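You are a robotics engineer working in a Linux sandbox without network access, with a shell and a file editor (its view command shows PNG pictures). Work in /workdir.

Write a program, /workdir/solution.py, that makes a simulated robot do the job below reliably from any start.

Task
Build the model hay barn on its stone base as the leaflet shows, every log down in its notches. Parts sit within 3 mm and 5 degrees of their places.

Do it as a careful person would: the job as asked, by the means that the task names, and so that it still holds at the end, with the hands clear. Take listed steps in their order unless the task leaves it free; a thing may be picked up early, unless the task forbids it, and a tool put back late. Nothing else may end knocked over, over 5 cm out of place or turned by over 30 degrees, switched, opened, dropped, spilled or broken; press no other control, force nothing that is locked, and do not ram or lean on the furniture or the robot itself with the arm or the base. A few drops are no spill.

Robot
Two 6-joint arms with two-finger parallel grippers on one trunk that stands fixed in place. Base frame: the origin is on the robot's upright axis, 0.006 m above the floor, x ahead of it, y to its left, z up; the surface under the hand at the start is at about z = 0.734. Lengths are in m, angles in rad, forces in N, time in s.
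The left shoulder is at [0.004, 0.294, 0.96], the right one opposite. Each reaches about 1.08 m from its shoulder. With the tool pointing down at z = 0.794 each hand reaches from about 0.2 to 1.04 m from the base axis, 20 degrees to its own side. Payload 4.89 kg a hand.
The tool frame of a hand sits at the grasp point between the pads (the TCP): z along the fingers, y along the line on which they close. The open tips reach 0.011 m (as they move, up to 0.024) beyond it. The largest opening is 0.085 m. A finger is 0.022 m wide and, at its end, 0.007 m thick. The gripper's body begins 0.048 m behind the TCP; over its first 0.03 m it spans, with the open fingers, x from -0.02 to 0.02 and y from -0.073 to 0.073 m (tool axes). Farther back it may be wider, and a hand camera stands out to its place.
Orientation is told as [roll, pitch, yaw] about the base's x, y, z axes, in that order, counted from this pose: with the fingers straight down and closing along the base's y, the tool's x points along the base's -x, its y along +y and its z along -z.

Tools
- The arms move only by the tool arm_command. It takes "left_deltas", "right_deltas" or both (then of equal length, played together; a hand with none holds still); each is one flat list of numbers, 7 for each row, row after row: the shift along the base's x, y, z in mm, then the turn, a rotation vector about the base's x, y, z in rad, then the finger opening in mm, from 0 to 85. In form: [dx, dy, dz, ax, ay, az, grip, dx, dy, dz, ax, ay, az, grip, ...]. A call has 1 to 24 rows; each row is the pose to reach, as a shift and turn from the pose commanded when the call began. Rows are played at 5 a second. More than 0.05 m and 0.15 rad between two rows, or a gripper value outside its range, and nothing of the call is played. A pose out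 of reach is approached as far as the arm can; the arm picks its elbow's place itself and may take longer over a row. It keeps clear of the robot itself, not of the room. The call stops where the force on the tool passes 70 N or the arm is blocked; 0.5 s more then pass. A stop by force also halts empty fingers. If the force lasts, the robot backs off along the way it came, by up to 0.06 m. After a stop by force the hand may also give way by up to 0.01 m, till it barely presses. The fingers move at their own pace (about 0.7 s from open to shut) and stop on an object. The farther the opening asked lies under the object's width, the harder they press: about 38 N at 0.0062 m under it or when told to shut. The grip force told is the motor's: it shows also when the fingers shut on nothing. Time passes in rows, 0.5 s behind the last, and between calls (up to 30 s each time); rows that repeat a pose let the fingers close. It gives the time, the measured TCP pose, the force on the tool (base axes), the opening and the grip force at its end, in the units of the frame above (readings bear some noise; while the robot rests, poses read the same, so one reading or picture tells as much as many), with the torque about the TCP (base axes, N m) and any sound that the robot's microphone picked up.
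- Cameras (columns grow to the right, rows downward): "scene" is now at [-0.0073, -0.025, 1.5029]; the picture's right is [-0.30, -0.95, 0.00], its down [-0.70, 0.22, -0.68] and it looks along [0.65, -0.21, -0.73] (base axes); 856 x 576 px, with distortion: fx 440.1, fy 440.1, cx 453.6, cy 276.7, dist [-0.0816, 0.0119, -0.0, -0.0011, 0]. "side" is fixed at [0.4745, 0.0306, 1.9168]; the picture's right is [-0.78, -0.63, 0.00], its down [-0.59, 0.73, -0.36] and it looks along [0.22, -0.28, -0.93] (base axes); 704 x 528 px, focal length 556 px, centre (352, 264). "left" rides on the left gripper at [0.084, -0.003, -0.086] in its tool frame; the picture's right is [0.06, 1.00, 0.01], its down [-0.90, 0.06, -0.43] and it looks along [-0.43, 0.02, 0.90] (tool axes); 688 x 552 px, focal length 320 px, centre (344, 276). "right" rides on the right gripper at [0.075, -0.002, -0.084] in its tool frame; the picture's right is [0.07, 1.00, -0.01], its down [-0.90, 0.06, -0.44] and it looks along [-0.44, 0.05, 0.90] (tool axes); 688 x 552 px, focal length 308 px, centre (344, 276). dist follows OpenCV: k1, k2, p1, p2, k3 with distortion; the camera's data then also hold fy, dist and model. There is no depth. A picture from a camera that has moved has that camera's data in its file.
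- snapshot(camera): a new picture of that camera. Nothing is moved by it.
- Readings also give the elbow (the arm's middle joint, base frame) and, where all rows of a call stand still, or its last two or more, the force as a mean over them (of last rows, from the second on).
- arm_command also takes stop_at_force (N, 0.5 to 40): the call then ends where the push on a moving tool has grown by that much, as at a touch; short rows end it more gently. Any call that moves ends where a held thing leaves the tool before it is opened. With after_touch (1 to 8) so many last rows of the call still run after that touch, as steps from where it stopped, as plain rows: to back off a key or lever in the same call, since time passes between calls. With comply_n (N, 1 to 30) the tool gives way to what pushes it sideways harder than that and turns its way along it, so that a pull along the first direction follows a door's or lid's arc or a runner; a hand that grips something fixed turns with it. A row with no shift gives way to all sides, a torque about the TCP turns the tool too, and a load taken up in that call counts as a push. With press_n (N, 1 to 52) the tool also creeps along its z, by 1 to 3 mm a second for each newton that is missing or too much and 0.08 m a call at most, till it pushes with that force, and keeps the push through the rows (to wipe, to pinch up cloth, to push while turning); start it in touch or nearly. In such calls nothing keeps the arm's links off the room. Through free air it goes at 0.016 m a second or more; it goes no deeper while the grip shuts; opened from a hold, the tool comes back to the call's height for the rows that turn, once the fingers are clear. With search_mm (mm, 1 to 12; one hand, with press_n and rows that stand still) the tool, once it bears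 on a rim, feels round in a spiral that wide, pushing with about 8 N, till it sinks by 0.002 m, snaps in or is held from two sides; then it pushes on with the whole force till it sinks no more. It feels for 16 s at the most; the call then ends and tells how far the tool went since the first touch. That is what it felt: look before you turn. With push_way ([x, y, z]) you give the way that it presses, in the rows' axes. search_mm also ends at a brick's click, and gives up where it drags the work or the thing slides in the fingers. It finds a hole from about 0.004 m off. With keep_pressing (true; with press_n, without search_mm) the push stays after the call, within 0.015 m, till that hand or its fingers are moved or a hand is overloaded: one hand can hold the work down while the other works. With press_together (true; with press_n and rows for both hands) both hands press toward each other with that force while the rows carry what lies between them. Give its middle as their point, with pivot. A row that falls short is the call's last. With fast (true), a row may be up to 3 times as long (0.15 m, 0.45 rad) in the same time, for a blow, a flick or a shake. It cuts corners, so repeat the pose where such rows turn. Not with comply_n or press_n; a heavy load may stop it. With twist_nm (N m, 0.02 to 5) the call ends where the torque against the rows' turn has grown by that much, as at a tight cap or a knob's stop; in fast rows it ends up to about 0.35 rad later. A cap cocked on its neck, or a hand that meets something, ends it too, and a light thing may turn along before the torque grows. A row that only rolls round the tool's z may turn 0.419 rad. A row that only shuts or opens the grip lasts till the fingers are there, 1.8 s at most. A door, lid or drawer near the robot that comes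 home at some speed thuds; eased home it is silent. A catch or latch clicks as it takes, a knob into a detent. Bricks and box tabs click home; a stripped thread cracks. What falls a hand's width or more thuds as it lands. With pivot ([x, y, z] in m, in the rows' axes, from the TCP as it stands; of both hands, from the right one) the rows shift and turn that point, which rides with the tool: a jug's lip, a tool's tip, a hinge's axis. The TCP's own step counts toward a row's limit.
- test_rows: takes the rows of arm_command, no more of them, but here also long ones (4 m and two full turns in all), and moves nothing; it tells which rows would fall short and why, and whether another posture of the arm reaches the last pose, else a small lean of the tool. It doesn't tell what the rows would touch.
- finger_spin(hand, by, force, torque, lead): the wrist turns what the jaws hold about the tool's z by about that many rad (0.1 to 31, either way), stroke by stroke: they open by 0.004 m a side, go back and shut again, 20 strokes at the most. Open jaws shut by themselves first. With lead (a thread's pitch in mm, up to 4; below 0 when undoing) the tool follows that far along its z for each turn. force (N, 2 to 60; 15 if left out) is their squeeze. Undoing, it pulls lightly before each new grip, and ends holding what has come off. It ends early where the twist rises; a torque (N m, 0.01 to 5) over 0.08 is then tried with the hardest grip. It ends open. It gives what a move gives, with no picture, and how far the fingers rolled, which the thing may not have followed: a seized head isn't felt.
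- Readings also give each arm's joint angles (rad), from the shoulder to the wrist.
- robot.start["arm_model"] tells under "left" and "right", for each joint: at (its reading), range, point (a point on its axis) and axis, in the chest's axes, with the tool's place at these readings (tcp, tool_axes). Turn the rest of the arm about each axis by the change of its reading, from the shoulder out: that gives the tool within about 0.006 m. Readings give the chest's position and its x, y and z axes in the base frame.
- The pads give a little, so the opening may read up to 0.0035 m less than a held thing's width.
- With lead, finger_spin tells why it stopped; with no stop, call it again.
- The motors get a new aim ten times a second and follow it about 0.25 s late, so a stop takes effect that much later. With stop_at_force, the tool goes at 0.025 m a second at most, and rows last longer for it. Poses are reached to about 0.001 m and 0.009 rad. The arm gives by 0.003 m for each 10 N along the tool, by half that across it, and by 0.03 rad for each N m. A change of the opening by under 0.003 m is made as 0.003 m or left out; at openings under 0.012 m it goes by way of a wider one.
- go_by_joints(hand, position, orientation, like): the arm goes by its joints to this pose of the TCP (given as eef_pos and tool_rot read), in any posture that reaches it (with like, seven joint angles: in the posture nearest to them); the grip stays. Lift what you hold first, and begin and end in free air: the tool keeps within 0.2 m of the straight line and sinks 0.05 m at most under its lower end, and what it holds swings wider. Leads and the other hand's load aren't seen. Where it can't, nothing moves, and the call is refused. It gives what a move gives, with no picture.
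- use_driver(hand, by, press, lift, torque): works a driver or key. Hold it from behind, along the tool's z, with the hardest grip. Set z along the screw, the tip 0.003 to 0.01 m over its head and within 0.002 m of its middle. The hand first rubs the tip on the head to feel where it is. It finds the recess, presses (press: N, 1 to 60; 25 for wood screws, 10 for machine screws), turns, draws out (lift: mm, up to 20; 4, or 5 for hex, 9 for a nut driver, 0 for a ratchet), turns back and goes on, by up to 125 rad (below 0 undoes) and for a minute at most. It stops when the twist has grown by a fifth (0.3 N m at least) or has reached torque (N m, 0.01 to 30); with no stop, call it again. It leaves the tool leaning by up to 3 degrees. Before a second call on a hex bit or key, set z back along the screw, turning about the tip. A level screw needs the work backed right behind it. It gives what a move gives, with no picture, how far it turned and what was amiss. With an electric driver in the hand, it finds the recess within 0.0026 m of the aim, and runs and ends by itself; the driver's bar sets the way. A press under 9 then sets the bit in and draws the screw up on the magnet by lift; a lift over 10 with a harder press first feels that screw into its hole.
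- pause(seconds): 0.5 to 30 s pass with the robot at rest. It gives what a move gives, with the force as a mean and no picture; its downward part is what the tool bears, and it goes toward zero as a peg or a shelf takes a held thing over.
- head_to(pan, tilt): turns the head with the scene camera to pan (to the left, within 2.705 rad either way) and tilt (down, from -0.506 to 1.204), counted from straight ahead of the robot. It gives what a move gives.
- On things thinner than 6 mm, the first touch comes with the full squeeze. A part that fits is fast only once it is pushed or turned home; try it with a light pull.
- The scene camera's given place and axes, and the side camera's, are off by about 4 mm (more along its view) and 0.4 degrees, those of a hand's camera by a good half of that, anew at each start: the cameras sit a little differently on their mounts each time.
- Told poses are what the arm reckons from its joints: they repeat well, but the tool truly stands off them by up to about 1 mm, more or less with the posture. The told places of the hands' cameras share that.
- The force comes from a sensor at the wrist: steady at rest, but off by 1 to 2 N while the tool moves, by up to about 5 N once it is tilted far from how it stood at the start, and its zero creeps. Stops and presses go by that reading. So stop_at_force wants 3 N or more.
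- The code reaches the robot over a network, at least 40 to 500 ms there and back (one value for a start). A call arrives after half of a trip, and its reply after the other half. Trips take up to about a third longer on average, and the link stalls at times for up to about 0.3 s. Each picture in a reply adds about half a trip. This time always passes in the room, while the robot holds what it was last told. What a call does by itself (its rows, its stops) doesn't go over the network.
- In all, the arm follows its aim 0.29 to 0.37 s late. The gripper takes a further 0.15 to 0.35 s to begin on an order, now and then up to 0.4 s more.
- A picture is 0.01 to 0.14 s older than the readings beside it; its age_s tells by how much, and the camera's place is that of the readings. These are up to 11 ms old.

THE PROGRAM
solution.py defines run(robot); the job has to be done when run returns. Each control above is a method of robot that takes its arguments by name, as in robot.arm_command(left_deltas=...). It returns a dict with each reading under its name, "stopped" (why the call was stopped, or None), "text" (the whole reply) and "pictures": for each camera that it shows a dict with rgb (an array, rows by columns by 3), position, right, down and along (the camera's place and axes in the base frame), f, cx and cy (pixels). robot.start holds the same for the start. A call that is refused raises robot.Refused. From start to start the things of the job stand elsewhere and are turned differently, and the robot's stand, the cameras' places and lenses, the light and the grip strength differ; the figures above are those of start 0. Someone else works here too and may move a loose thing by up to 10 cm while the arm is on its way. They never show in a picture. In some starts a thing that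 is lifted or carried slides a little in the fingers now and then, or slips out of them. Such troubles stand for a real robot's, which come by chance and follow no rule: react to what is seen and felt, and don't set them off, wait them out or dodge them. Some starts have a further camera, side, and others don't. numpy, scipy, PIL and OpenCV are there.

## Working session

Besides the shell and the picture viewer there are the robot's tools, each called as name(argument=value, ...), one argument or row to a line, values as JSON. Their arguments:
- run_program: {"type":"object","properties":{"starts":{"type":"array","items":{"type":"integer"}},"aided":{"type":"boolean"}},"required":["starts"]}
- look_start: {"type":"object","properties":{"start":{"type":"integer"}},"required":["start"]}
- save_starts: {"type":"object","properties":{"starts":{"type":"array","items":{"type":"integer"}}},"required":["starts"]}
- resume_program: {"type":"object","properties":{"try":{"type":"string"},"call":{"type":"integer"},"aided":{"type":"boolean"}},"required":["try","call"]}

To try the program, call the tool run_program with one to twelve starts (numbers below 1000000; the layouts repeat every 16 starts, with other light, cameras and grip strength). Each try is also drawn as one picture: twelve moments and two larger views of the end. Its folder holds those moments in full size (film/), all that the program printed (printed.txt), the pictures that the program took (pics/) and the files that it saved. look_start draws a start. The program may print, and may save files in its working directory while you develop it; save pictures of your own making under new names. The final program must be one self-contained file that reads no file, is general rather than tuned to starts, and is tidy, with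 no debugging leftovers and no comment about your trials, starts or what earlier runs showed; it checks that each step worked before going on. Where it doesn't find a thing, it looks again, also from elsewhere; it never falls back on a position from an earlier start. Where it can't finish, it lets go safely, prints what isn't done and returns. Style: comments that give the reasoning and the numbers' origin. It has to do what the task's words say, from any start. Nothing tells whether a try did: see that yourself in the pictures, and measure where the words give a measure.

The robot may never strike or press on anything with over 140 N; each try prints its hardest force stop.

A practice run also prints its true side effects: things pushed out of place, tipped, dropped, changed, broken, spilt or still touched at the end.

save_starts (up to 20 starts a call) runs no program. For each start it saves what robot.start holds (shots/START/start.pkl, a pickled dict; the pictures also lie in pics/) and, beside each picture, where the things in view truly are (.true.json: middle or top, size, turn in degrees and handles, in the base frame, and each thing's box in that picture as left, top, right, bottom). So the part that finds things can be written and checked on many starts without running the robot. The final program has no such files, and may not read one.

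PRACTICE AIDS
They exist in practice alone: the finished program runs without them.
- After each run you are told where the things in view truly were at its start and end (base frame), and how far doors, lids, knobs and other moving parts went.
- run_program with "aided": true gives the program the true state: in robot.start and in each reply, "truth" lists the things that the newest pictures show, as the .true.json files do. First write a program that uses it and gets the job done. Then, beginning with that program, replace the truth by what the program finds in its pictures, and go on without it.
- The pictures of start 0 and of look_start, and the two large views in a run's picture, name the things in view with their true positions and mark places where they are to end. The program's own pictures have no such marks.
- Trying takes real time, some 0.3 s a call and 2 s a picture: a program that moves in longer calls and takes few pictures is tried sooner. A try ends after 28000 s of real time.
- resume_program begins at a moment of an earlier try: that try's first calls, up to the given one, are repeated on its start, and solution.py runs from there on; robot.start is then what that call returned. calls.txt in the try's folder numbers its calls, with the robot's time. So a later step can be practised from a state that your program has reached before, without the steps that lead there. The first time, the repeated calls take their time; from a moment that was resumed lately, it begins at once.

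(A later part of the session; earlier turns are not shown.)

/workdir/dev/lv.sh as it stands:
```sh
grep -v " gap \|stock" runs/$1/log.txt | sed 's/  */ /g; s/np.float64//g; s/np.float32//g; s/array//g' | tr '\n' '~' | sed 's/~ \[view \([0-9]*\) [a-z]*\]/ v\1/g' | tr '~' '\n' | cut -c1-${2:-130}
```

View /workdir/runs/036_start473/film.png

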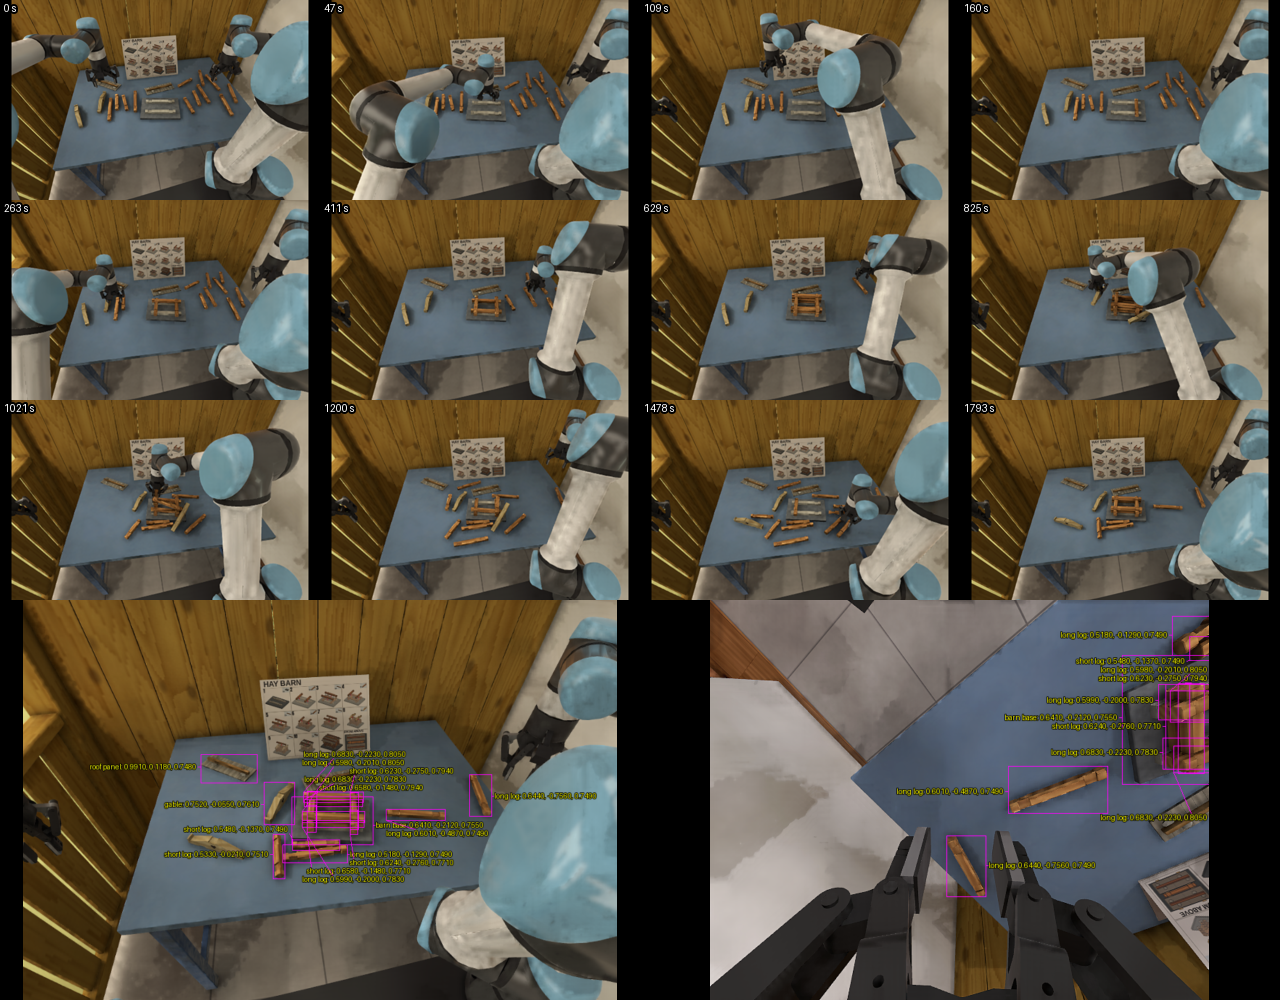

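```bash
cd /workdir && sh dev/lv.sh 036_start473 170 | grep -n "" | tail -62
```

```text
365: held [ 0.3 -0. -0.6 0.1 -0.4 0. ] 0.9 22.0 v238
366: held [-0. 0. 0.1 0. 0.1 -0. ] 0.91 22.0
367: base [ 0.2 0.1 -0. -0. ] 0.87 True lean [ 0.5 -0.4 0.2 0. ] 0.97
368: down [ 0.3 0.4 0.1 -0.2 0.1 0. ] [1. 0. 1.6]
369: shift [ 0.7 -0. -0. ] [ 0.3 -0.2 0.5] [0.9 0.2 1.2] v239
370: base [ 0.1 -0.2 -0. -0. ] 0.81 True lean [ 0.2 -0.4 -0.1 -0.1] 0.92
371: done [ 0.5 -0.1 0.3 0.1 -0.2 0.1] 0.93 0.6
372:short log left (0, 0, 0, 0) [533. 14.] seat 1543.8 v240
373: pick False True [-0.2 0. 0.2 0. 0. 0. ] [0.84, 0.76, 0.57, 0.61]
374: gripped 1593.4 22.0 [-0.9 -1.6 -0.2] v241
375: held [ 0.3 0.1 0.7 -0. -0.1 0.1] 0.83 22.0 v242
376: held [ 0.1 -0. -0.2 -0.1 -0.1 0. ] 0.85 22.0
377: base [0.1 0.3 0. 0.1] 0.94 True lean [-0.6 -0.2 -0.1 -0.1] 0.82
378: down [ 0.3 -0.4 3.8 -0.4 0.1 -0. ] [-0.6 -0.9 0.2] v243
379: held [-0.2 0. 0.2 0. 0.2 0. ] 0.85 22.0
380: push [-0.3 -0.6 0.4 -0.3 0.4 0.1] [-1.4 -0. 5.9]
381: shift [ 0.3 -1.2 -0. ] [-0.2 0.4 0.2] [-0.2 -3.5 7. ] v244
382: base [-0.1 0.1 0. 0. ] 0.9 True lean [-0.3 -0.4 -0.1 -0.1] 0.85
383: done [ 0.1 -0.2 0.5 -0.6 -0.2 -0.2] 0.87 0.8
384:short log right (0, 9, 0, 0) [640. 71.] seat 1580.3 v245
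385: pick False True [ 0.5 -0.5 -0.1 0. 0.1 0. ] [0.93, 0.76, 0.69, 0.58]
386: gripped 1633.2 22.0 [0.8 0.6 0.8] v246
387: held [-0.1 0.1 -1.1 0.1 -0.1 0. ] 0.9 22.0 v247
388: held [-0.1 0. 0.3 0.1 0.1 0. ] 0.94 22.0
389: base [-0.1 -0.1 0. -0.1] 0.8 True lean [-0. -0.6 0.3 -0.2] 0.89
390: down [-0.2 0.1 0.7 0.1 0.1 0.2] [0.9 0.4 1.5] v248
391: base [-0.4 -0.2 0. -0. ] 0.82 True lean [ 0. -0.7 0.3 -0.2] 0.92
392: done [0. 0.4 0.9 0.1 0.3 0.2] 0.94 1.2
393:long log left (0, 0, 0, 0) [430. -75.] seat 1618.6 v249
394: pick False True [ 0.9 0.3 -0. -0. -0.1 -0.1] [0.75, 0.64, 0.85, 0.75]
395: gripped 1667.5 22.0 [-0.6 -1.5 -0.4] v250
396: held [ 1.2 -0.2 -0.8 -0.3 0.1 0. ] 0.9 22.0 v251
397: held [-0. 0.1 -0. 0.1 0.1 -0. ] 0.9 22.0
398: base [ 0.1 0.1 -0. 0. ] 0.86 True lean [ 0.3 -0.4 -0.3 0. ] 0.91
399: down [-0.6 -0.7 0.6 -0.1 0.1 -0.1] [-0.6 -1.2 0.2]
400: shift [-0.7 -0.3 -0. ] [-0.4 0.3 0.4] [-0.6 -0.8 -0.6] v252
401: base [-0. -0. 0. 0.] 0.88 True lean [ 0.1 -0.7 0.2 0.1] 0.88
402: done [-0.3 -1.2 1. -0.5 -0.4 0. ] 0.92 1.5
403:long log right (0, 0, 0, 0) [ 906. -146.] seat 1654.0 v253
404: pick False True [-0.2 0.4 0.2 -0. 0. 0.2] [0.76, 0.63, 0.88, 0.73]
405: gripped 1705.0 22.0 [0.3 0.1 1.6] v254
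406: held [ 1. -0. -0.5 -0.4 0. -0.1] 0.88 22.0 v255
407: held [-0.1 -0.1 0.1 -0.1 0.1 0. ] 0.89 22.0
408: base [-0.1 0. -0. -0. ] 0.72 True lean [ 0.3 -0.5 0.3 0.2] 0.94
409: down [-0.3 -0.1 0.4 -0.2 0.1 -0.2] [1.8 0.1 1.7]
410: shift [ 0.3 -0.5 -0. ] [-0.3 0.5 0.7] [1.2 0. 1.5] v256
411: base [ 0.2 -0.1 -0. 0. ] 0.8 True lean [0.4 0.2 0.1 0.2] 0.96
412: done [-0.3 -0.5 0.7 0.3 -0.2 0. ] 0.9 1.0
413:short log right (1, 0, 0, 18) [ 557. -414.] table 1723.5 v257
414: pick True True [-0.6 -0.9 -0.5 -4.5 0.9 0.2] [0.95, 0.77, 0.73, 0.67]
415: gripped 1740.5 23.8 [ 0.4 -0.2 1.1] v258
416: held [-0.3 1.1 -1.4 0.1 -0. 0.3] 0.89 23.8
417: hand over (0, 60, 0, 0) [533.6 -12.1 825.1 126.1 -0.3 -0.2] v259
418: held [ 0.1 -0.1 -0.2 0.6 -0. 0.1] 0.85 23.8
419: gripped 1759.8 22.0 [ 0.8 -4.4 -1.2] v260
420: held [ 0.1 0.7 -0.8 0.3 -0.3 -0.5] 0.74 22.0
421: held [ 0.1 0.7 -0.8 0.8 -0.2 -0.5] 0.78 22.0
422:!! there is no room to set the short log down
423:!! there is no room to set the short log down
424:!! there is no room to set the short log down
425:!! Not in place on the barn: 2 x short log, 3 x long log, 2 x gable, 2 x roof panel
426:cpu 234.146931527
```

```bash
cd /workdir && sh dev/lv.sh 036_start474 150 | grep -n "" | sed -n '/FORCED/,$p' | grep -v " held \| put \| gripped " | head -150
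```

```text
134:FORCED 9
135:!! the right arm didn't get through
136:!! the right arm didn't get through v77
140: pick False True [19.7 8.3 -0. 0. -0. 0.9] [0.34]
141:!! the gable didn't stay as it was set down v79 v80 v81 v82 v83
142: top 11 True 0.42 4.0 [-1.2 2.6 2.2 -2. 1.1 -0.5]
143: stray 8510 0.87 [('gable', ([617.4, -54.3, 747.8, -65. , -4.1, 21.6]), (0.77))]
144: stray 2571 1.0 [('long log', ([631.9, -56.2, 741.8, 90. , 0.4, 28.6]), 0.87)]
145: top 8 True 0.92 5.7 [-1.4 1.1 3.1 -0.1 -2.3 1.3]
146: top 9 True 0.86 5.5 [ 1.6 1.4 4.9 -2.3 0.4 1.4]
147: top 10 False 0.88 3.2 [ 0.7 -1.4 0.2 2.2 -0.2 1.1]
148:studied [599.4 -71.2 752.4] 10 8 []
149:long log left (0, 0, 0, 0) [603. 103.] table 345.6 v84
150: pick True True [ 0.1 -0.4 0.9 -0.1 0.5 0.3] [0.84, 0.79, 0.92, 0.84]
155: pick False True [-0.3 -0.3 0.1 0. 0. -0.4] [0.69, 0.7, 0.87, 0.85]
156:long log left (0, 0, 0, 0) [623. 17.] table 588.0 v88
157: pick True True [-0.5 10.9 11.2 90. 0.6 -0.1] [0.89, 0.76, 0.97, 0.97]
158:!! the long log needs another grasp
159:short log left (0, 0, 0, 0) [549. 45.] table 596.5 v89
160: pick True True [ 0.1 0.3 1.1 0.3 -0.7 -0.1] [0.87, 0.81, 0.59, 0.53]
165: pick False True [-0.1 -1. 0.2 -0. -0.1 0.2] [0.88, 0.78, 0.59, 0.56]
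166:short log left (0, 0, 0, 0) [678. 76.] table 623.9 v93
167: pick True True [-0. 0.1 0.4 0.8 0.1 -0.1] [0.91, 0.76, 0.72, 0.57]
172: pick False True [ 0.4 0.2 0.1 -0. 0. 0. ] [0.9, 0.77, 0.61, 0.57]
173:long log left (1, 0, 0, 0) [621. 28.] table 655.6 v97
174: pick True True [ 0.1 11.2 11.1 90. 0. -0.8] [0.82, 0.89, 0.84, 0.95]
175:!! the long log needs another grasp
176:long log right (0, 0, 0, 0) [624. 17.] seat 562.6 v98
177: pick True True [-0. 0.1 0.1 0.2 -0.1 0.1] [0.86, 0.77, 0.94, 0.83]
181: base [ 0.2 0. 0. -0. ] 0.83 True lean [ 0.1 1.6 0.1 -1. ] 0.5
182: down [ 1.2 -0.1 8.2 0. -0.2 0.1] [ 0.8 -0.7 0.5] v101
185: base [-0.2 0.1 0. -0. ] 0.8 True lean [-0.3 0.6 0.3 -0.3] 0.44
186: down [-0.1 1.2 10.9 -0.2 0.2 -0.3] [ 0.2 -0.3 0.5] v103
189: base [-0.1 0.1 0. 0. ] 0.8 True lean [ 0. 1.7 0.1 -1. ] 0.6
190: down [-0. -0.8 11.9 0. -0.1 0. ] [ 0.6 -0.3 -0.4] v105
193: base [ 0.1 0.1 0. -0. ] 0.84 True lean [-0. 2.1 0.2 -1. ] 0.56
194: down [ 1.7 0.4 8.8 0.1 -0. 0.1] [ 0. -0.6 -1. ] v107
197: base [-0. 0.1 0. 0. ] 0.84 True lean [-0. 2.2 0.1 -1.2] 0.54
198: down [-0.2 0.4 13. -0. 0.1 0.2] [ 1.6 -1.3 -0.1] v109
200:!! the long log doesn't go down v110
201:base [612.3 60.2 732. -0.1 0.4 12.7] 0.62 v111
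204: pick False True [-0.3 -0. 0.1 -0. 0.1 0.1] [0.77, 0.68, 0.92, 0.79] v113
205:base [612.3 61. 730.6 -0. 0.3 12.6] 0.75 v114 v115 v116 v117 v118
206: top 5 True 0.86 6.1 [ 2.4 -0.2 5.8 -1.7 -0.1 0.1]
207: top 6 True 0.89 1.3 [ 0. 0.2 -0. 2.8 1. -0.1]
208: top 7 True 0.87 5.8 [-0.3 -1.2 3.5 -0. 2. 0.9]
209:studied [612. 60.9 730.4] 12 6 []
210:short log left (0, 0, 0, 0) [548. 44.] table 747.4 v119
211: pick True True [-0.9 0.4 1.4 0.1 0. 0. ] [0.89, 0.85, 0.68, 0.72]
217: pick False True [-0.2 -0.1 0.1 0. -0. -0.1] [0.88, 0.81, 0.6, 0.53]
218:long log left (0, 0, 0, 0) [602. 103.] table 777.6 v123
219: pick True True [ 1.9 -2.3 -3. -1.7 -1.9 -0.4] [0.48, 0.49, 0.55, 0.41]
220:!! the long log doesn't lie as it did v124 v125 v126 v127 v128
221: stray 5988 0.98 [('long log', ([604.3, 81.5, 782.8, -3.1, -6.8, 26.1]), 0.93)]
222: top 3 True 0.9 4.9 [ 0.5 1.4 2.7 -0.9 -1.8 1.5]
223: top 4 True 0.81 5.3 [-0.7 -1.7 3.4 -0.2 1.6 1.3]
224: top 5 True 0.89 1.4 [-0.3 0.4 0.6 2.6 0.6 0.4]
225:studied [602.7 102.7 800.4] 15 3 []
226:long log left (0, 0, 0, 0) [622. 17.] table 792.6 v129
227: pick True True [ 0.1 -0.2 1.2 -0.3 0.1 -0.2] [0.83, 0.64, 0.93, 0.92]
232: pick False True [-0.1 0.2 0.2 -0. 0.1 -0.2] [0.89, 0.7, 0.99, 0.83]
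233:long log left (0, 40, 8, 0) [604. 81.] table 826.0 v133
234: pick True True [-0.9 -0.1 -0.2 1.4 -1.5 0.9] [0.42, 0.43, 0.49, 0.41]
235:!! the long log doesn't lie as it did v134 v135 v136 v137 v138
236: stray 5805 0.97 [('long log', ([603.8, 79.2, 784.3, -4.7, -7.5, 28.8]), 0.88)]
237: top 1 False 0.62 4.5 [-0.9 -1.7 2.2 -1.7 2.5 0.9]
238: top 2 True 0.85 5.7 [2.9 0. 5.4 0.8 0.3 0.2]
239:studied [602.8 81.5 794.3] 16 2 []
240:long log left (0, 40, 0, 0) [604. 79.] table 845.9 v139
241: pick True True [ 0.6 -0.4 -0.1 -1. 0. 0.1] [0.81, 0.61, 0.9, 0.78]
246: pick False True [ 1.3 -0.3 -0.6 0. 0.1 -0.2] [0.82, 0.63, 0.93, 0.77]
247:long log left (0, 0, 0, 0) [602. 102.] table 877.5 v143
248: pick True True [ 0.3 -0.3 0.5 -0.2 0.8 -0. ] [0.88, 0.75, 0.96, 0.88]
254: pick False True [0.4 0.3 0.1 0. 0. 0.2] [0.77, 0.7, 0.87, 0.79]
255:short log left (0, 0, 0, 0) [677. 75.] table 905.9 v147
256: pick True False [24.4 -1.9 -1.6 -1.1 -1. -0.7] [0.45, 0.49, 0.56, 0.51]
257:!! the short log doesn't lie as it did v148 v149 v150 v151 v152
258: stray 2251 1.01 [('short log', ([659.9, 254.5, 764.4, 128.9, -12. , -45.7]), 0.78)]
259: top 1 True 0.87 1.8 [-0.1 -0.3 -0.6 -0.8 1.2 -0.4]
260:studied [677.7 74.9 785.4] 17 2 []
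261:short log left (0, 0, 0, 0) [548. 44.] seat 925.2 v153
262: pick True True [ 0.1 0.2 -1. 0.5 -0.3 -0. ] [0.92, 0.8, 0.74, 0.73]
266: base [ 0.5 0.1 0.1 -0.1] 0.91 True lean [ 0.4 0.2 0.2 -0. ] 0.94
267: down [ 0.2 0.1 0.4 0.1 0.1 -0.1] [0. 0.3 0.9] v156
268: base [ 0.1 -0.1 0.1 -0. ] 0.91 True lean [ 0. 0. 0.5 -0. ] 0.94
269: done [ 0.2 0.1 0.7 0.2 0. -0.1] 0.89 0.7
270:gable left (1, -12, 0, 18) [618. -54.] table 953.4 v157
271: pick True True [-0.2 0.6 -0.4 0.3 0. 0.1] [0.96]
274:!! the fingers didn't get hold of the gable v158 v159 v160 v161 v162
275: stray 2991 0.85 [('gable', ([620. , -70.9, 740.4, -65.1, 0.1, 11.6]), 0.83)]
276: top 1 True 0.88 0.9 [ 0.3 0.8 -0.6 0.3 0. 0.1]
277: top 2 True 0.88 0.6 [-0.1 0.2 -0.2 1. 0.3 -0.1]
278:studied [621.6 -38.4 781.4] 16 3 []
279:long log right (0, 0, 0, 0) [ 684. -102.] seat 988.9 v163
280: pick False True [-1.1 -7.4 1.2 0. -0.1 -4.5] [0.84, 0.66, 0.94, 0.55]
281:!! the fingers didn't get hold of the long log v164 v165 v166 v167 v168
282: top 1 True 0.87 1.6 [ 0.9 0.7 -1.3 -0.1 -0.4 0.3]
283: top 2 True 0.91 0.8 [ 0.4 -0.3 0.6 0.6 0.1 -0.1]
284:studied [ 686.6 -108.6 758.3] 16 3 []
285:long log right (0, 0, 0, 0) [480. 237.] seat 1015.9 v169
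286: pick False True [ 1.1 -0.8 0.4 -0. 0. 0.1] [0.84, 0.67, 0.97, 0.78]
290: base [-0.1 -0.3 0.1 0.1] 0.89 True lean [ 0.1 -0.6 0.2 -0. ] 0.9
291: down [ 0.2 -0.2 0.6 -0.2 0. 0. ] [ 0.8 -0.4 1. ]
292: shift [-0.5 0.6 -0. ] [-0.4 0. 0.7] [ 0.8 -0.6 0.7] v172
293: base [ 0. -0.2 0.1 0.1] 0.92 True lean [-0.3 -0.4 0.3 0. ] 0.89
294: done [-0.9 0.4 0.7 0.1 0.3 0. ] 0.93 1.1
295:long log right (0, 0, 0, 0) [ 693. -181.] seat 1046.7 v173
296: pick False True [ 0.2 -0.1 0.5 0. -0. -0.1] [0.86, 0.66, 0.95, 0.78]
300: base [-0.2 0.2 0. -0. ] 0.94 True lean [-0.5 0. 0.2 0. ] 0.95
301: down [-0.2 -0.1 0.2 0.2 0. -0.2] [ 0.4 -1.1 1. ]
302: shift [-0.6 -0.2 -0. ] [0.7 0.2 0.4] [ 0.4 -0.9 0.2] v176
303: base [-0. 0.1 0. -0. ] 0.93 True lean [-0.4 -0. 0. -0. ] 0.95
304: done [ 0.4 -0.1 0.6 -0.1 -0.2 -0.1] 0.94 0.9
305:short log left (0, 0, 0, 0) [424. 28.] seat 976.9 v177
306: pick False True [ 0.3 1.1 0.3 0. -0. -0. ] [0.91, 0.83, 0.75, 0.78]
310: base [ 0.3 0.3 0. -0. ] 0.94 True lean [-0.2 0.2 0.1 -0.1] 0.92
311: down [0.6 0.8 3.9 0.2 0.1 0.2] [0.1 0.2 0.5] v180
313: push [0.2 0.1 0.5 0.2 0.2 0.3] [-1. 0.6 5.8] v181
314: base [ 0.1 0.1 0. -0.1] 0.97 True lean [-0.3 -0.2 0.2 0.1] 0.91
315: done [ 0.6 -0.7 0.4 0. 0.1 0.2] 0.88 1.1
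316:short log left (0, 0, 0, 0) [768. 193.] seat 1108.5 v182
317: pick False True [-1.6 -0.2 1. 0. 0.1 -0.1] [0.88, 0.81, 0.66, 0.61]
321: base [-0.4 0.1 0. 0. ] 0.93 True lean [-0.4 -0.4 0.3 0.1] 0.97
322: down [-0.3 0.4 0.5 0. 0.1 0.1] [0. 0.7 0.7] v185
323: base [-0.1 -0.1 0. -0. ] 0.94 True lean [-0.3 -0.5 0.1 0.1] 0.96
324: done [-0.2 -0. 0.9 -0. -0.3 0.2] 0.85 1.1
325:long log right (0, 0, 8, 0) [ 686. -108.] seat 1080.4 v186
326: pick False True [ 0.1 -0. 0.4 -0. -0. 0. ] [0.81, 0.67, 0.91, 0.74]
327:!! the fingers didn't get hold of the long log v187 v188 v189 v190 v191
328: top 4 True 0.9 0.9 [ 0.3 0.3 0.3 -0.5 -0.5 0.4]
329: top 5 True 0.87 1.6 [ 0.9 -1. 0.8 0.1 0.1 0.2]
330: top 6 True 0.88 1.0 [ 0.3 0.7 -0.6 0.5 -0.3 0.3]
331:studied [ 688.4 -107.6 759.7] 12 7 []
332:long log right (0, 0, -8, 0) [ 686. -108.] seat 1163.2 v192
333: pick False True [ 0.4 0.1 0.1 -0. 0.1 0. ] [0.76, 0.67, 0.96, 0.83]
334:!! the fingers didn't get hold of the long log v193 v194 v195 v196 v197
335: top 4 True 0.9 1.4 [ 0.4 0.4 0.4 -0.5 -0.8 0.6]
336: top 5 True 0.88 1.9 [ 1.2 -1.3 1. -0.4 -0.1 0.2]
337: top 6 True 0.9 1.0 [ 0.2 0.8 -0.3 0.4 -0.1 0.2]
338:studied [ 684.4 -109.6 759.5] 12 7 []
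339:long log left (0, 0, 0, 0) [ 686. -108.] seat 1139.8 v198
340: pick False True [ 0.6 -0.1 -0.2 -0. -0.1 -0.1] [0.84, 0.7, 0.94, 0.82]
341:!! the long log needs another grasp
342:long log right (0, np.int64(-40), -8, 0) [ 687. -108.] seat 1198.9 v199
343: pick False True [-0.4 0.2 -0. -0. 0.1 0.2] [0.8, 0.67, 0.97, 0.8]
347: base [ 0.2 -0.1 0. -0. ] 0.84 True lean [-0.3 -0. 0.4 0.3] 0.85
348: down [ 0.5 0.2 0.4 0.2 -0.1 -0.1] [ 1.6 -0.2 1.4] v202
349: base [-0.2 -0.1 0. -0.1] 0.84 True lean [-0.6 0.1 0.2 0.3] 0.85
350: done [ 0. 0.2 0.4 -0.1 -0.2 0.3] 0.92 0.7
351:long log right (0, 0, -16, 0) [1033. -430.] seat 1244.3 v203
```

```bash
cd /workdir && sh dev/lv.sh 036_start474 170 | grep -n "" | sed -n '351,$p' | grep -v " top \| done \| base \| down \| shift" | sed -n '/gable/,$p' | head -110; cat dev/show.py
```

```text
395:gable left (1, -12, 0, 18) [621. -73.] table 1395.5 v236
396: pick True True [ 0.3 3.4 0.7 -1.3 0.2 -0.7] [0.72]
397: call 690 1412.3 0.0 0.0851 stopped in row 3 (left hand): the held thing left the tool; the commanded pose is now the measured one
398: gripped 1412.3 0.0 [-0.7 1.8 5.3]
399:!! the fingers didn't get hold of the gable v237 v238 v239 v240 v241
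400: stray 4427 0.96 [('gable', ([ 651.5, -118.6, 751.4, 177.6, 1. , 10.8]), (0.62))]
404:studied [629.7 -54.5 775.3] 8 10 []
405:short log left (0, 0, 8, 0) [650. 242.] seat 1424.8 v242
406: pick True True [-1.5 1.6 0.2 1.2 0.3 0.1] [0.87, 0.71, 0.71, 0.57]
407: gripped 1458.2 21.8 [ 0.4 -0.8 -1.2] v243
408: held [-0.4 -0. -0. -0.2 0.1 -0.1] 0.93 21.8 v244
409: held [ 0. -0. -0.1 -0.1 -0.1 0. ] 0.92 21.8
415:long log right (0, 0, 0, 0) [604. 211.] seat 1447.5 v246
416: pick False True [ 0.8 -0.8 0.3 -0. 0.1 0.4] [0.79, 0.68, 0.9, 0.81]
417: gripped 1492.5 21.8 [ 0.7 -0.2 0.7] v247
418: held [0.2 0.1 0.3 0. 0.5 0.2] 0.96 21.8 v248
419: held [-0. -0.1 0.1 -0.1 0. -0. ] 0.94 21.8
422: held [ 0. -0. 0. 0. -0.3 -0. ] 0.96 21.8
423: push [ 0.4 0.2 1. 0. -0.2 0.1] [-0.1 -0.4 5.6]
427:long log left (0, 0, 0, 0) [590. 332.] seat 1478.9 v251
428: pick False True [ 1.3 -0.7 1.2 0. -0.1 -0.4] [0.76, 0.72, 0.89, 0.81]
429: gripped 1526.7 21.8 [ 0.1 0.5 -0.1] v252
430: held [-0.4 0.1 -0.1 -0.1 -0.2 0.1] 0.96 21.8 v253
431: held [-0. -0.1 0.1 -0.1 0. 0. ] 0.95 21.8
437:gable left (0, 0, 0, 0) [694. 553.] seat 1542.7 v255
438: pick False True [-1.6 -0. 0.9 0. 0.2 0.2] [0.96]
439: gripped 1555.5 21.8 [-0.2 -0.1 0.3] v256
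440: held [-0.1 -0.1 0.5 -0.3 -0.1 -0. ] 0.97 21.8 v257
441: held [-0.1 -0.1 0. 0. -0. -0. ] 0.94 21.8
444: held [ 0. 0. -0. 0.1 -0.1 0. ] 0.97 21.8
445: push [ 0.4 0.2 0.7 0.1 -0.3 0.1] [0.2 0.7 5.9]
449:gable right (2, 60, 16, 10) [ 651. -118.] table 1515.8 v260
450: pick True True [ 1.2 0.1 0.9 5.7 -1.1 -0.2] [0.71]
451:!! the gable needs another grasp v261 v262 v263 v264 v265 v266 v267 v268 v269 v270 v271 v272 v273
452: stray 3697 0.82 [('long log', ([ 627.6, -100.3, 735.7, 0.1, 2.8, 11. ]), (0.55))]
456:studied [623. -80.8 730.4] 4 14 []
457:slide gable right [ 652.8 -116.9 776. -180. 0. -164.5] [-53. -45.8 0. ] v274
458: pick True True [ 0.3 0.1 -1.3 0.1 -0.3 -0. ] [0.75]
459: touch [-0.1 -0.3 0.9 0.2 0. 0. ] [ 0.1 -0.2 -0.9] [ 0.9 -0.4 1.1]
460: slid [-52.3 -44.9 1.2] [1.6 1.5 4.2] v275 v276 v277 v278 v279
461: stray 3202 0.98 [('gable', ([ 598. , -164.1, 750.1, 178.8, 0.4, 10.9]), 0.71)]
465:studied [ 598.9 -163.5 730.8] 4 14 []
466:gable left (2, 60, 8, 0) [ 598. -164.] table 1615.5 v280
467: pick True True [ 0. 0. -1.1 -1.3 0.3 0.1] [0.73]
468: gripped 1689.5 21.8 [-0.4 -0.1 1.2] v281
469: held [ 4.1 -0.2 2.7 -0.2 -1.1 -0.1] 0.6 21.8
470: held [ 3.6 -0.2 2.4 -0.8 -0.9 -0.1] 0.6 21.8
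471: hand over (0, 0, 40, 0) [473.2 -5.2 866.6 176.5 -73.5 -87.1] v282
472: held [ 0.4 -0. 0.3 -0.1 -0.1 0. ] 0.62 21.8
473: held [ 0.3 -0.1 0.2 -0.9 -0. 0. ] 0.62 21.8
474: gripped 1711.2 0.0 [-0.2 0.4 -3.1]
475:!! the fingers didn't get hold of the gable v283
476: held [ 0.9 0. -1.6 -0.1 -2.2 0.1] 0.63 21.8
477: held [ 0.6 0. -1.9 -0.9 -2.2 0.1] 0.64 21.8
478: put [ 430.8 -11.3 774.4 -180. 0. -87.1] [ 0.2 0.3 5.2 -0.1 0.2 -0. ] [ 0.5 0. -0.2] v284
479: pick True True [ 1.9 3.8 -0.5 2.9 -0.4 0.4] [0.62]
481: stray 3422 0.96 [('gable', ([ 429.6, -6.6, 750.2, -176.4, -2. , -87.7]), 0.63)]
485:studied [430.8 -11.3 752.4] 4 14 [] v290 v291 v292 v293 v294
489:studied [472.1 -48.6 865.6] 4 14 []
490:gable right (2, 60, 0, -10) [429. -6.] table 1769.9 v295
491: pick True True [ 0.9 -0.2 0.5 -0.4 -0.1 -0.1] [0.61]
492:!! the gable doesn't lie as it did v296 v297 v298 v299 v300
493: stray 3408 0.96 [('gable', ([ 429.9, -7.2, 749. , -176.5, -0.5, -87.6]), (0.57))]
497:studied [432.1 -6.9 728.3] 4 14 []
498:gable right (2, 60, 0, 10) [429. -7.] table 1792.4 v301
499: pick True True [ 0.8 3.3 0.4 0.3 -1.7 0.6] [0.47]
500:!! the gable doesn't lie as it did v302 v303 v304 v305 v306
501: stray 3371 0.96 [('gable', ([ 429.5, -6.8, 750.9, -176.6, -1.4, -87.8]), 0.59)]
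505:studied [432.9 -7.4 728.5] 4 14 []
506:gable right (2, np.int64(-60), 0, -10) [429. -7.] table 1813.4 v307
507: pick True True [ 1.7 2.5 -1.6 -0.9 0.1 -0. ] [0.53]
508:!! the gable doesn't lie as it did v308 v309 v310 v311 v312
509: stray 3425 0.96 [('gable', ([ 429.6, -7.1, 750.7, -177.3, -1. , -87.8]), 0.59)]
513:studied [432.7 -7.2 729.5] 4 14 []
514:gable right (2, np.int64(-60), 0, 10) [429. -7.] table 1838.0 v313
515: pick True True [ 0.3 -0.5 0.4 -6. -0.5 -0.2] [0.69]
516: gripped 1854.8 21.8 [0.2 0.2 1. ] v314
517: held [ 1.7 -0.4 5.7 0.9 -2.1 -0.1] 0.57 21.8
518: held [0.6 0.9 2.3 9.4 0.3 0.3] 0.76 21.8
519: hand over (0, 0, 48, 0) [481.3 -44.6 869.3 178.2 -66.1 116.3] v315
520: held [-0.3 0.1 0.7 -0.1 -2.2 -0. ] 0.71 21.8
521: held [-0.4 0. 0.7 -1.5 -2.5 0. ] 0.71 21.8
522: gripped 1872.8 0.0 [ 0. -1.9 3. ]
523:!! the fingers didn't get hold of the gable v316
524: held [ 0.1 -0.4 -1.5 0.1 3.6 -0.3] 0.71 21.8
525: held [ 0.1 -0.4 -1.4 0.6 3.6 -0.3] 0.71 21.8
526: put [435.7 -51. 774.4 180. 0. 86.3] [-0.5 0.1 5.2 0. 0. -0. ] [ 0.8 -0.8 -0.1] v317
527: pick True True [-6.9 1.5 1.2 1.7 0.7 0.2] [0.44]
529: stray 3410 0.96 [('gable', ([432. , -53.5, 749.5, 163.2, 0.2, 86.4]), 0.55)]
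533:studied [435.7 -51. 752.4] 4 14 [] v323 v324 v325 v326 v327
537:studied [464.5 -6.4 861.6] 4 14 []
538:gable right (2, 60, 0, -10) [433. -55.] table 1923.0 v328
539: pick True True [ 0.7 -1.1 -0.3 -0.1 -0.8 -0.3] [0.52]
540:!! the gable doesn't lie as it did v329 v330 v331 v332 v333
541: stray 3410 0.96 [('gable', ([431.3, -52.8, 751.9, 163.9, 2.4, 85.4]), 0.56)]
545:studied [437.6 -54.7 726.8] 4 14 []
546:gable right (2, 60, 0, -10) [432. -53.] table 1945.9 v334
547: pick True True [-1.5 -0.1 0.5 0.3 1.1 0.1] [0.51]
548:!! the gable doesn't lie as it did v335 v336 v337 v338 v339
549: stray 3393 0.96 [('gable', ([431.4, -53.1, 751.5, 164. , 2.2, 85.5]), 0.57)]
553:studied [437.6 -54.1 730. ] 4 14 []
554:gable right (2, 60, 0, 10) [432. -53.] table 1970.7 v340
555: pick True True [ 0.6 0.4 -1.3 0.2 -0.5 -0.7] [0.55]
556:!! the gable doesn't lie as it did v341 v342 v343 v344 v345
557: stray 3395 0.96 [('gable', ([436.3, -54.1, 729.1, -5. , 1.2, 86.2]), 0.52)]
561:studied [437.8 -54.3 729.3] 4 14 []
562:gable left (0, 0, 0, 0) [436. -54.] seat 1882.3 v346
563: pick False True [-0.4 -0.6 0.3 0.1 0.1 0.2] [0.38]
564:!! the gable doesn't lie as it did v347 v348 v349 v350 v351
565: stray 3419 0.96 [('gable', ([432.2, -53.5, 749. , 164.5, 0.5, 86.1]), 0.57)]
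exec(open('/workdir/dev/dv.py').read())
# show.py out cols run:i ...   draws the recorded table state and load on each view
ims=[]
for a in sys.argv[3:]:
    run,i=a.split(':');v,tb,d=rec(run+'/' if 'start' in run else run,int(i)) if 0 else rec(run,int(i))
    im=drawmap(v,tb)
    if d['load']:
        for q in v.edges(SH[d['load'][0]],v.tool@d['load'][1])[1]: cv2.circle(im,tuple(np.rint(q).astype(int).tolist()),1,(0,255,0),-1)
    im=cv2.resize(im,(688,552));cv2.putText(im,a,(5,20),0,.6,(0,255,255),2);ims.append(im)
c=int(sys.argv[2]);ims+=[0*ims[0]]*(-len(ims)%c)
cv2.imwrite(sys.argv[1],np.vstack([np.hstack(ims[i:i+c]) for i in range(0,len(ims),c)]))
```

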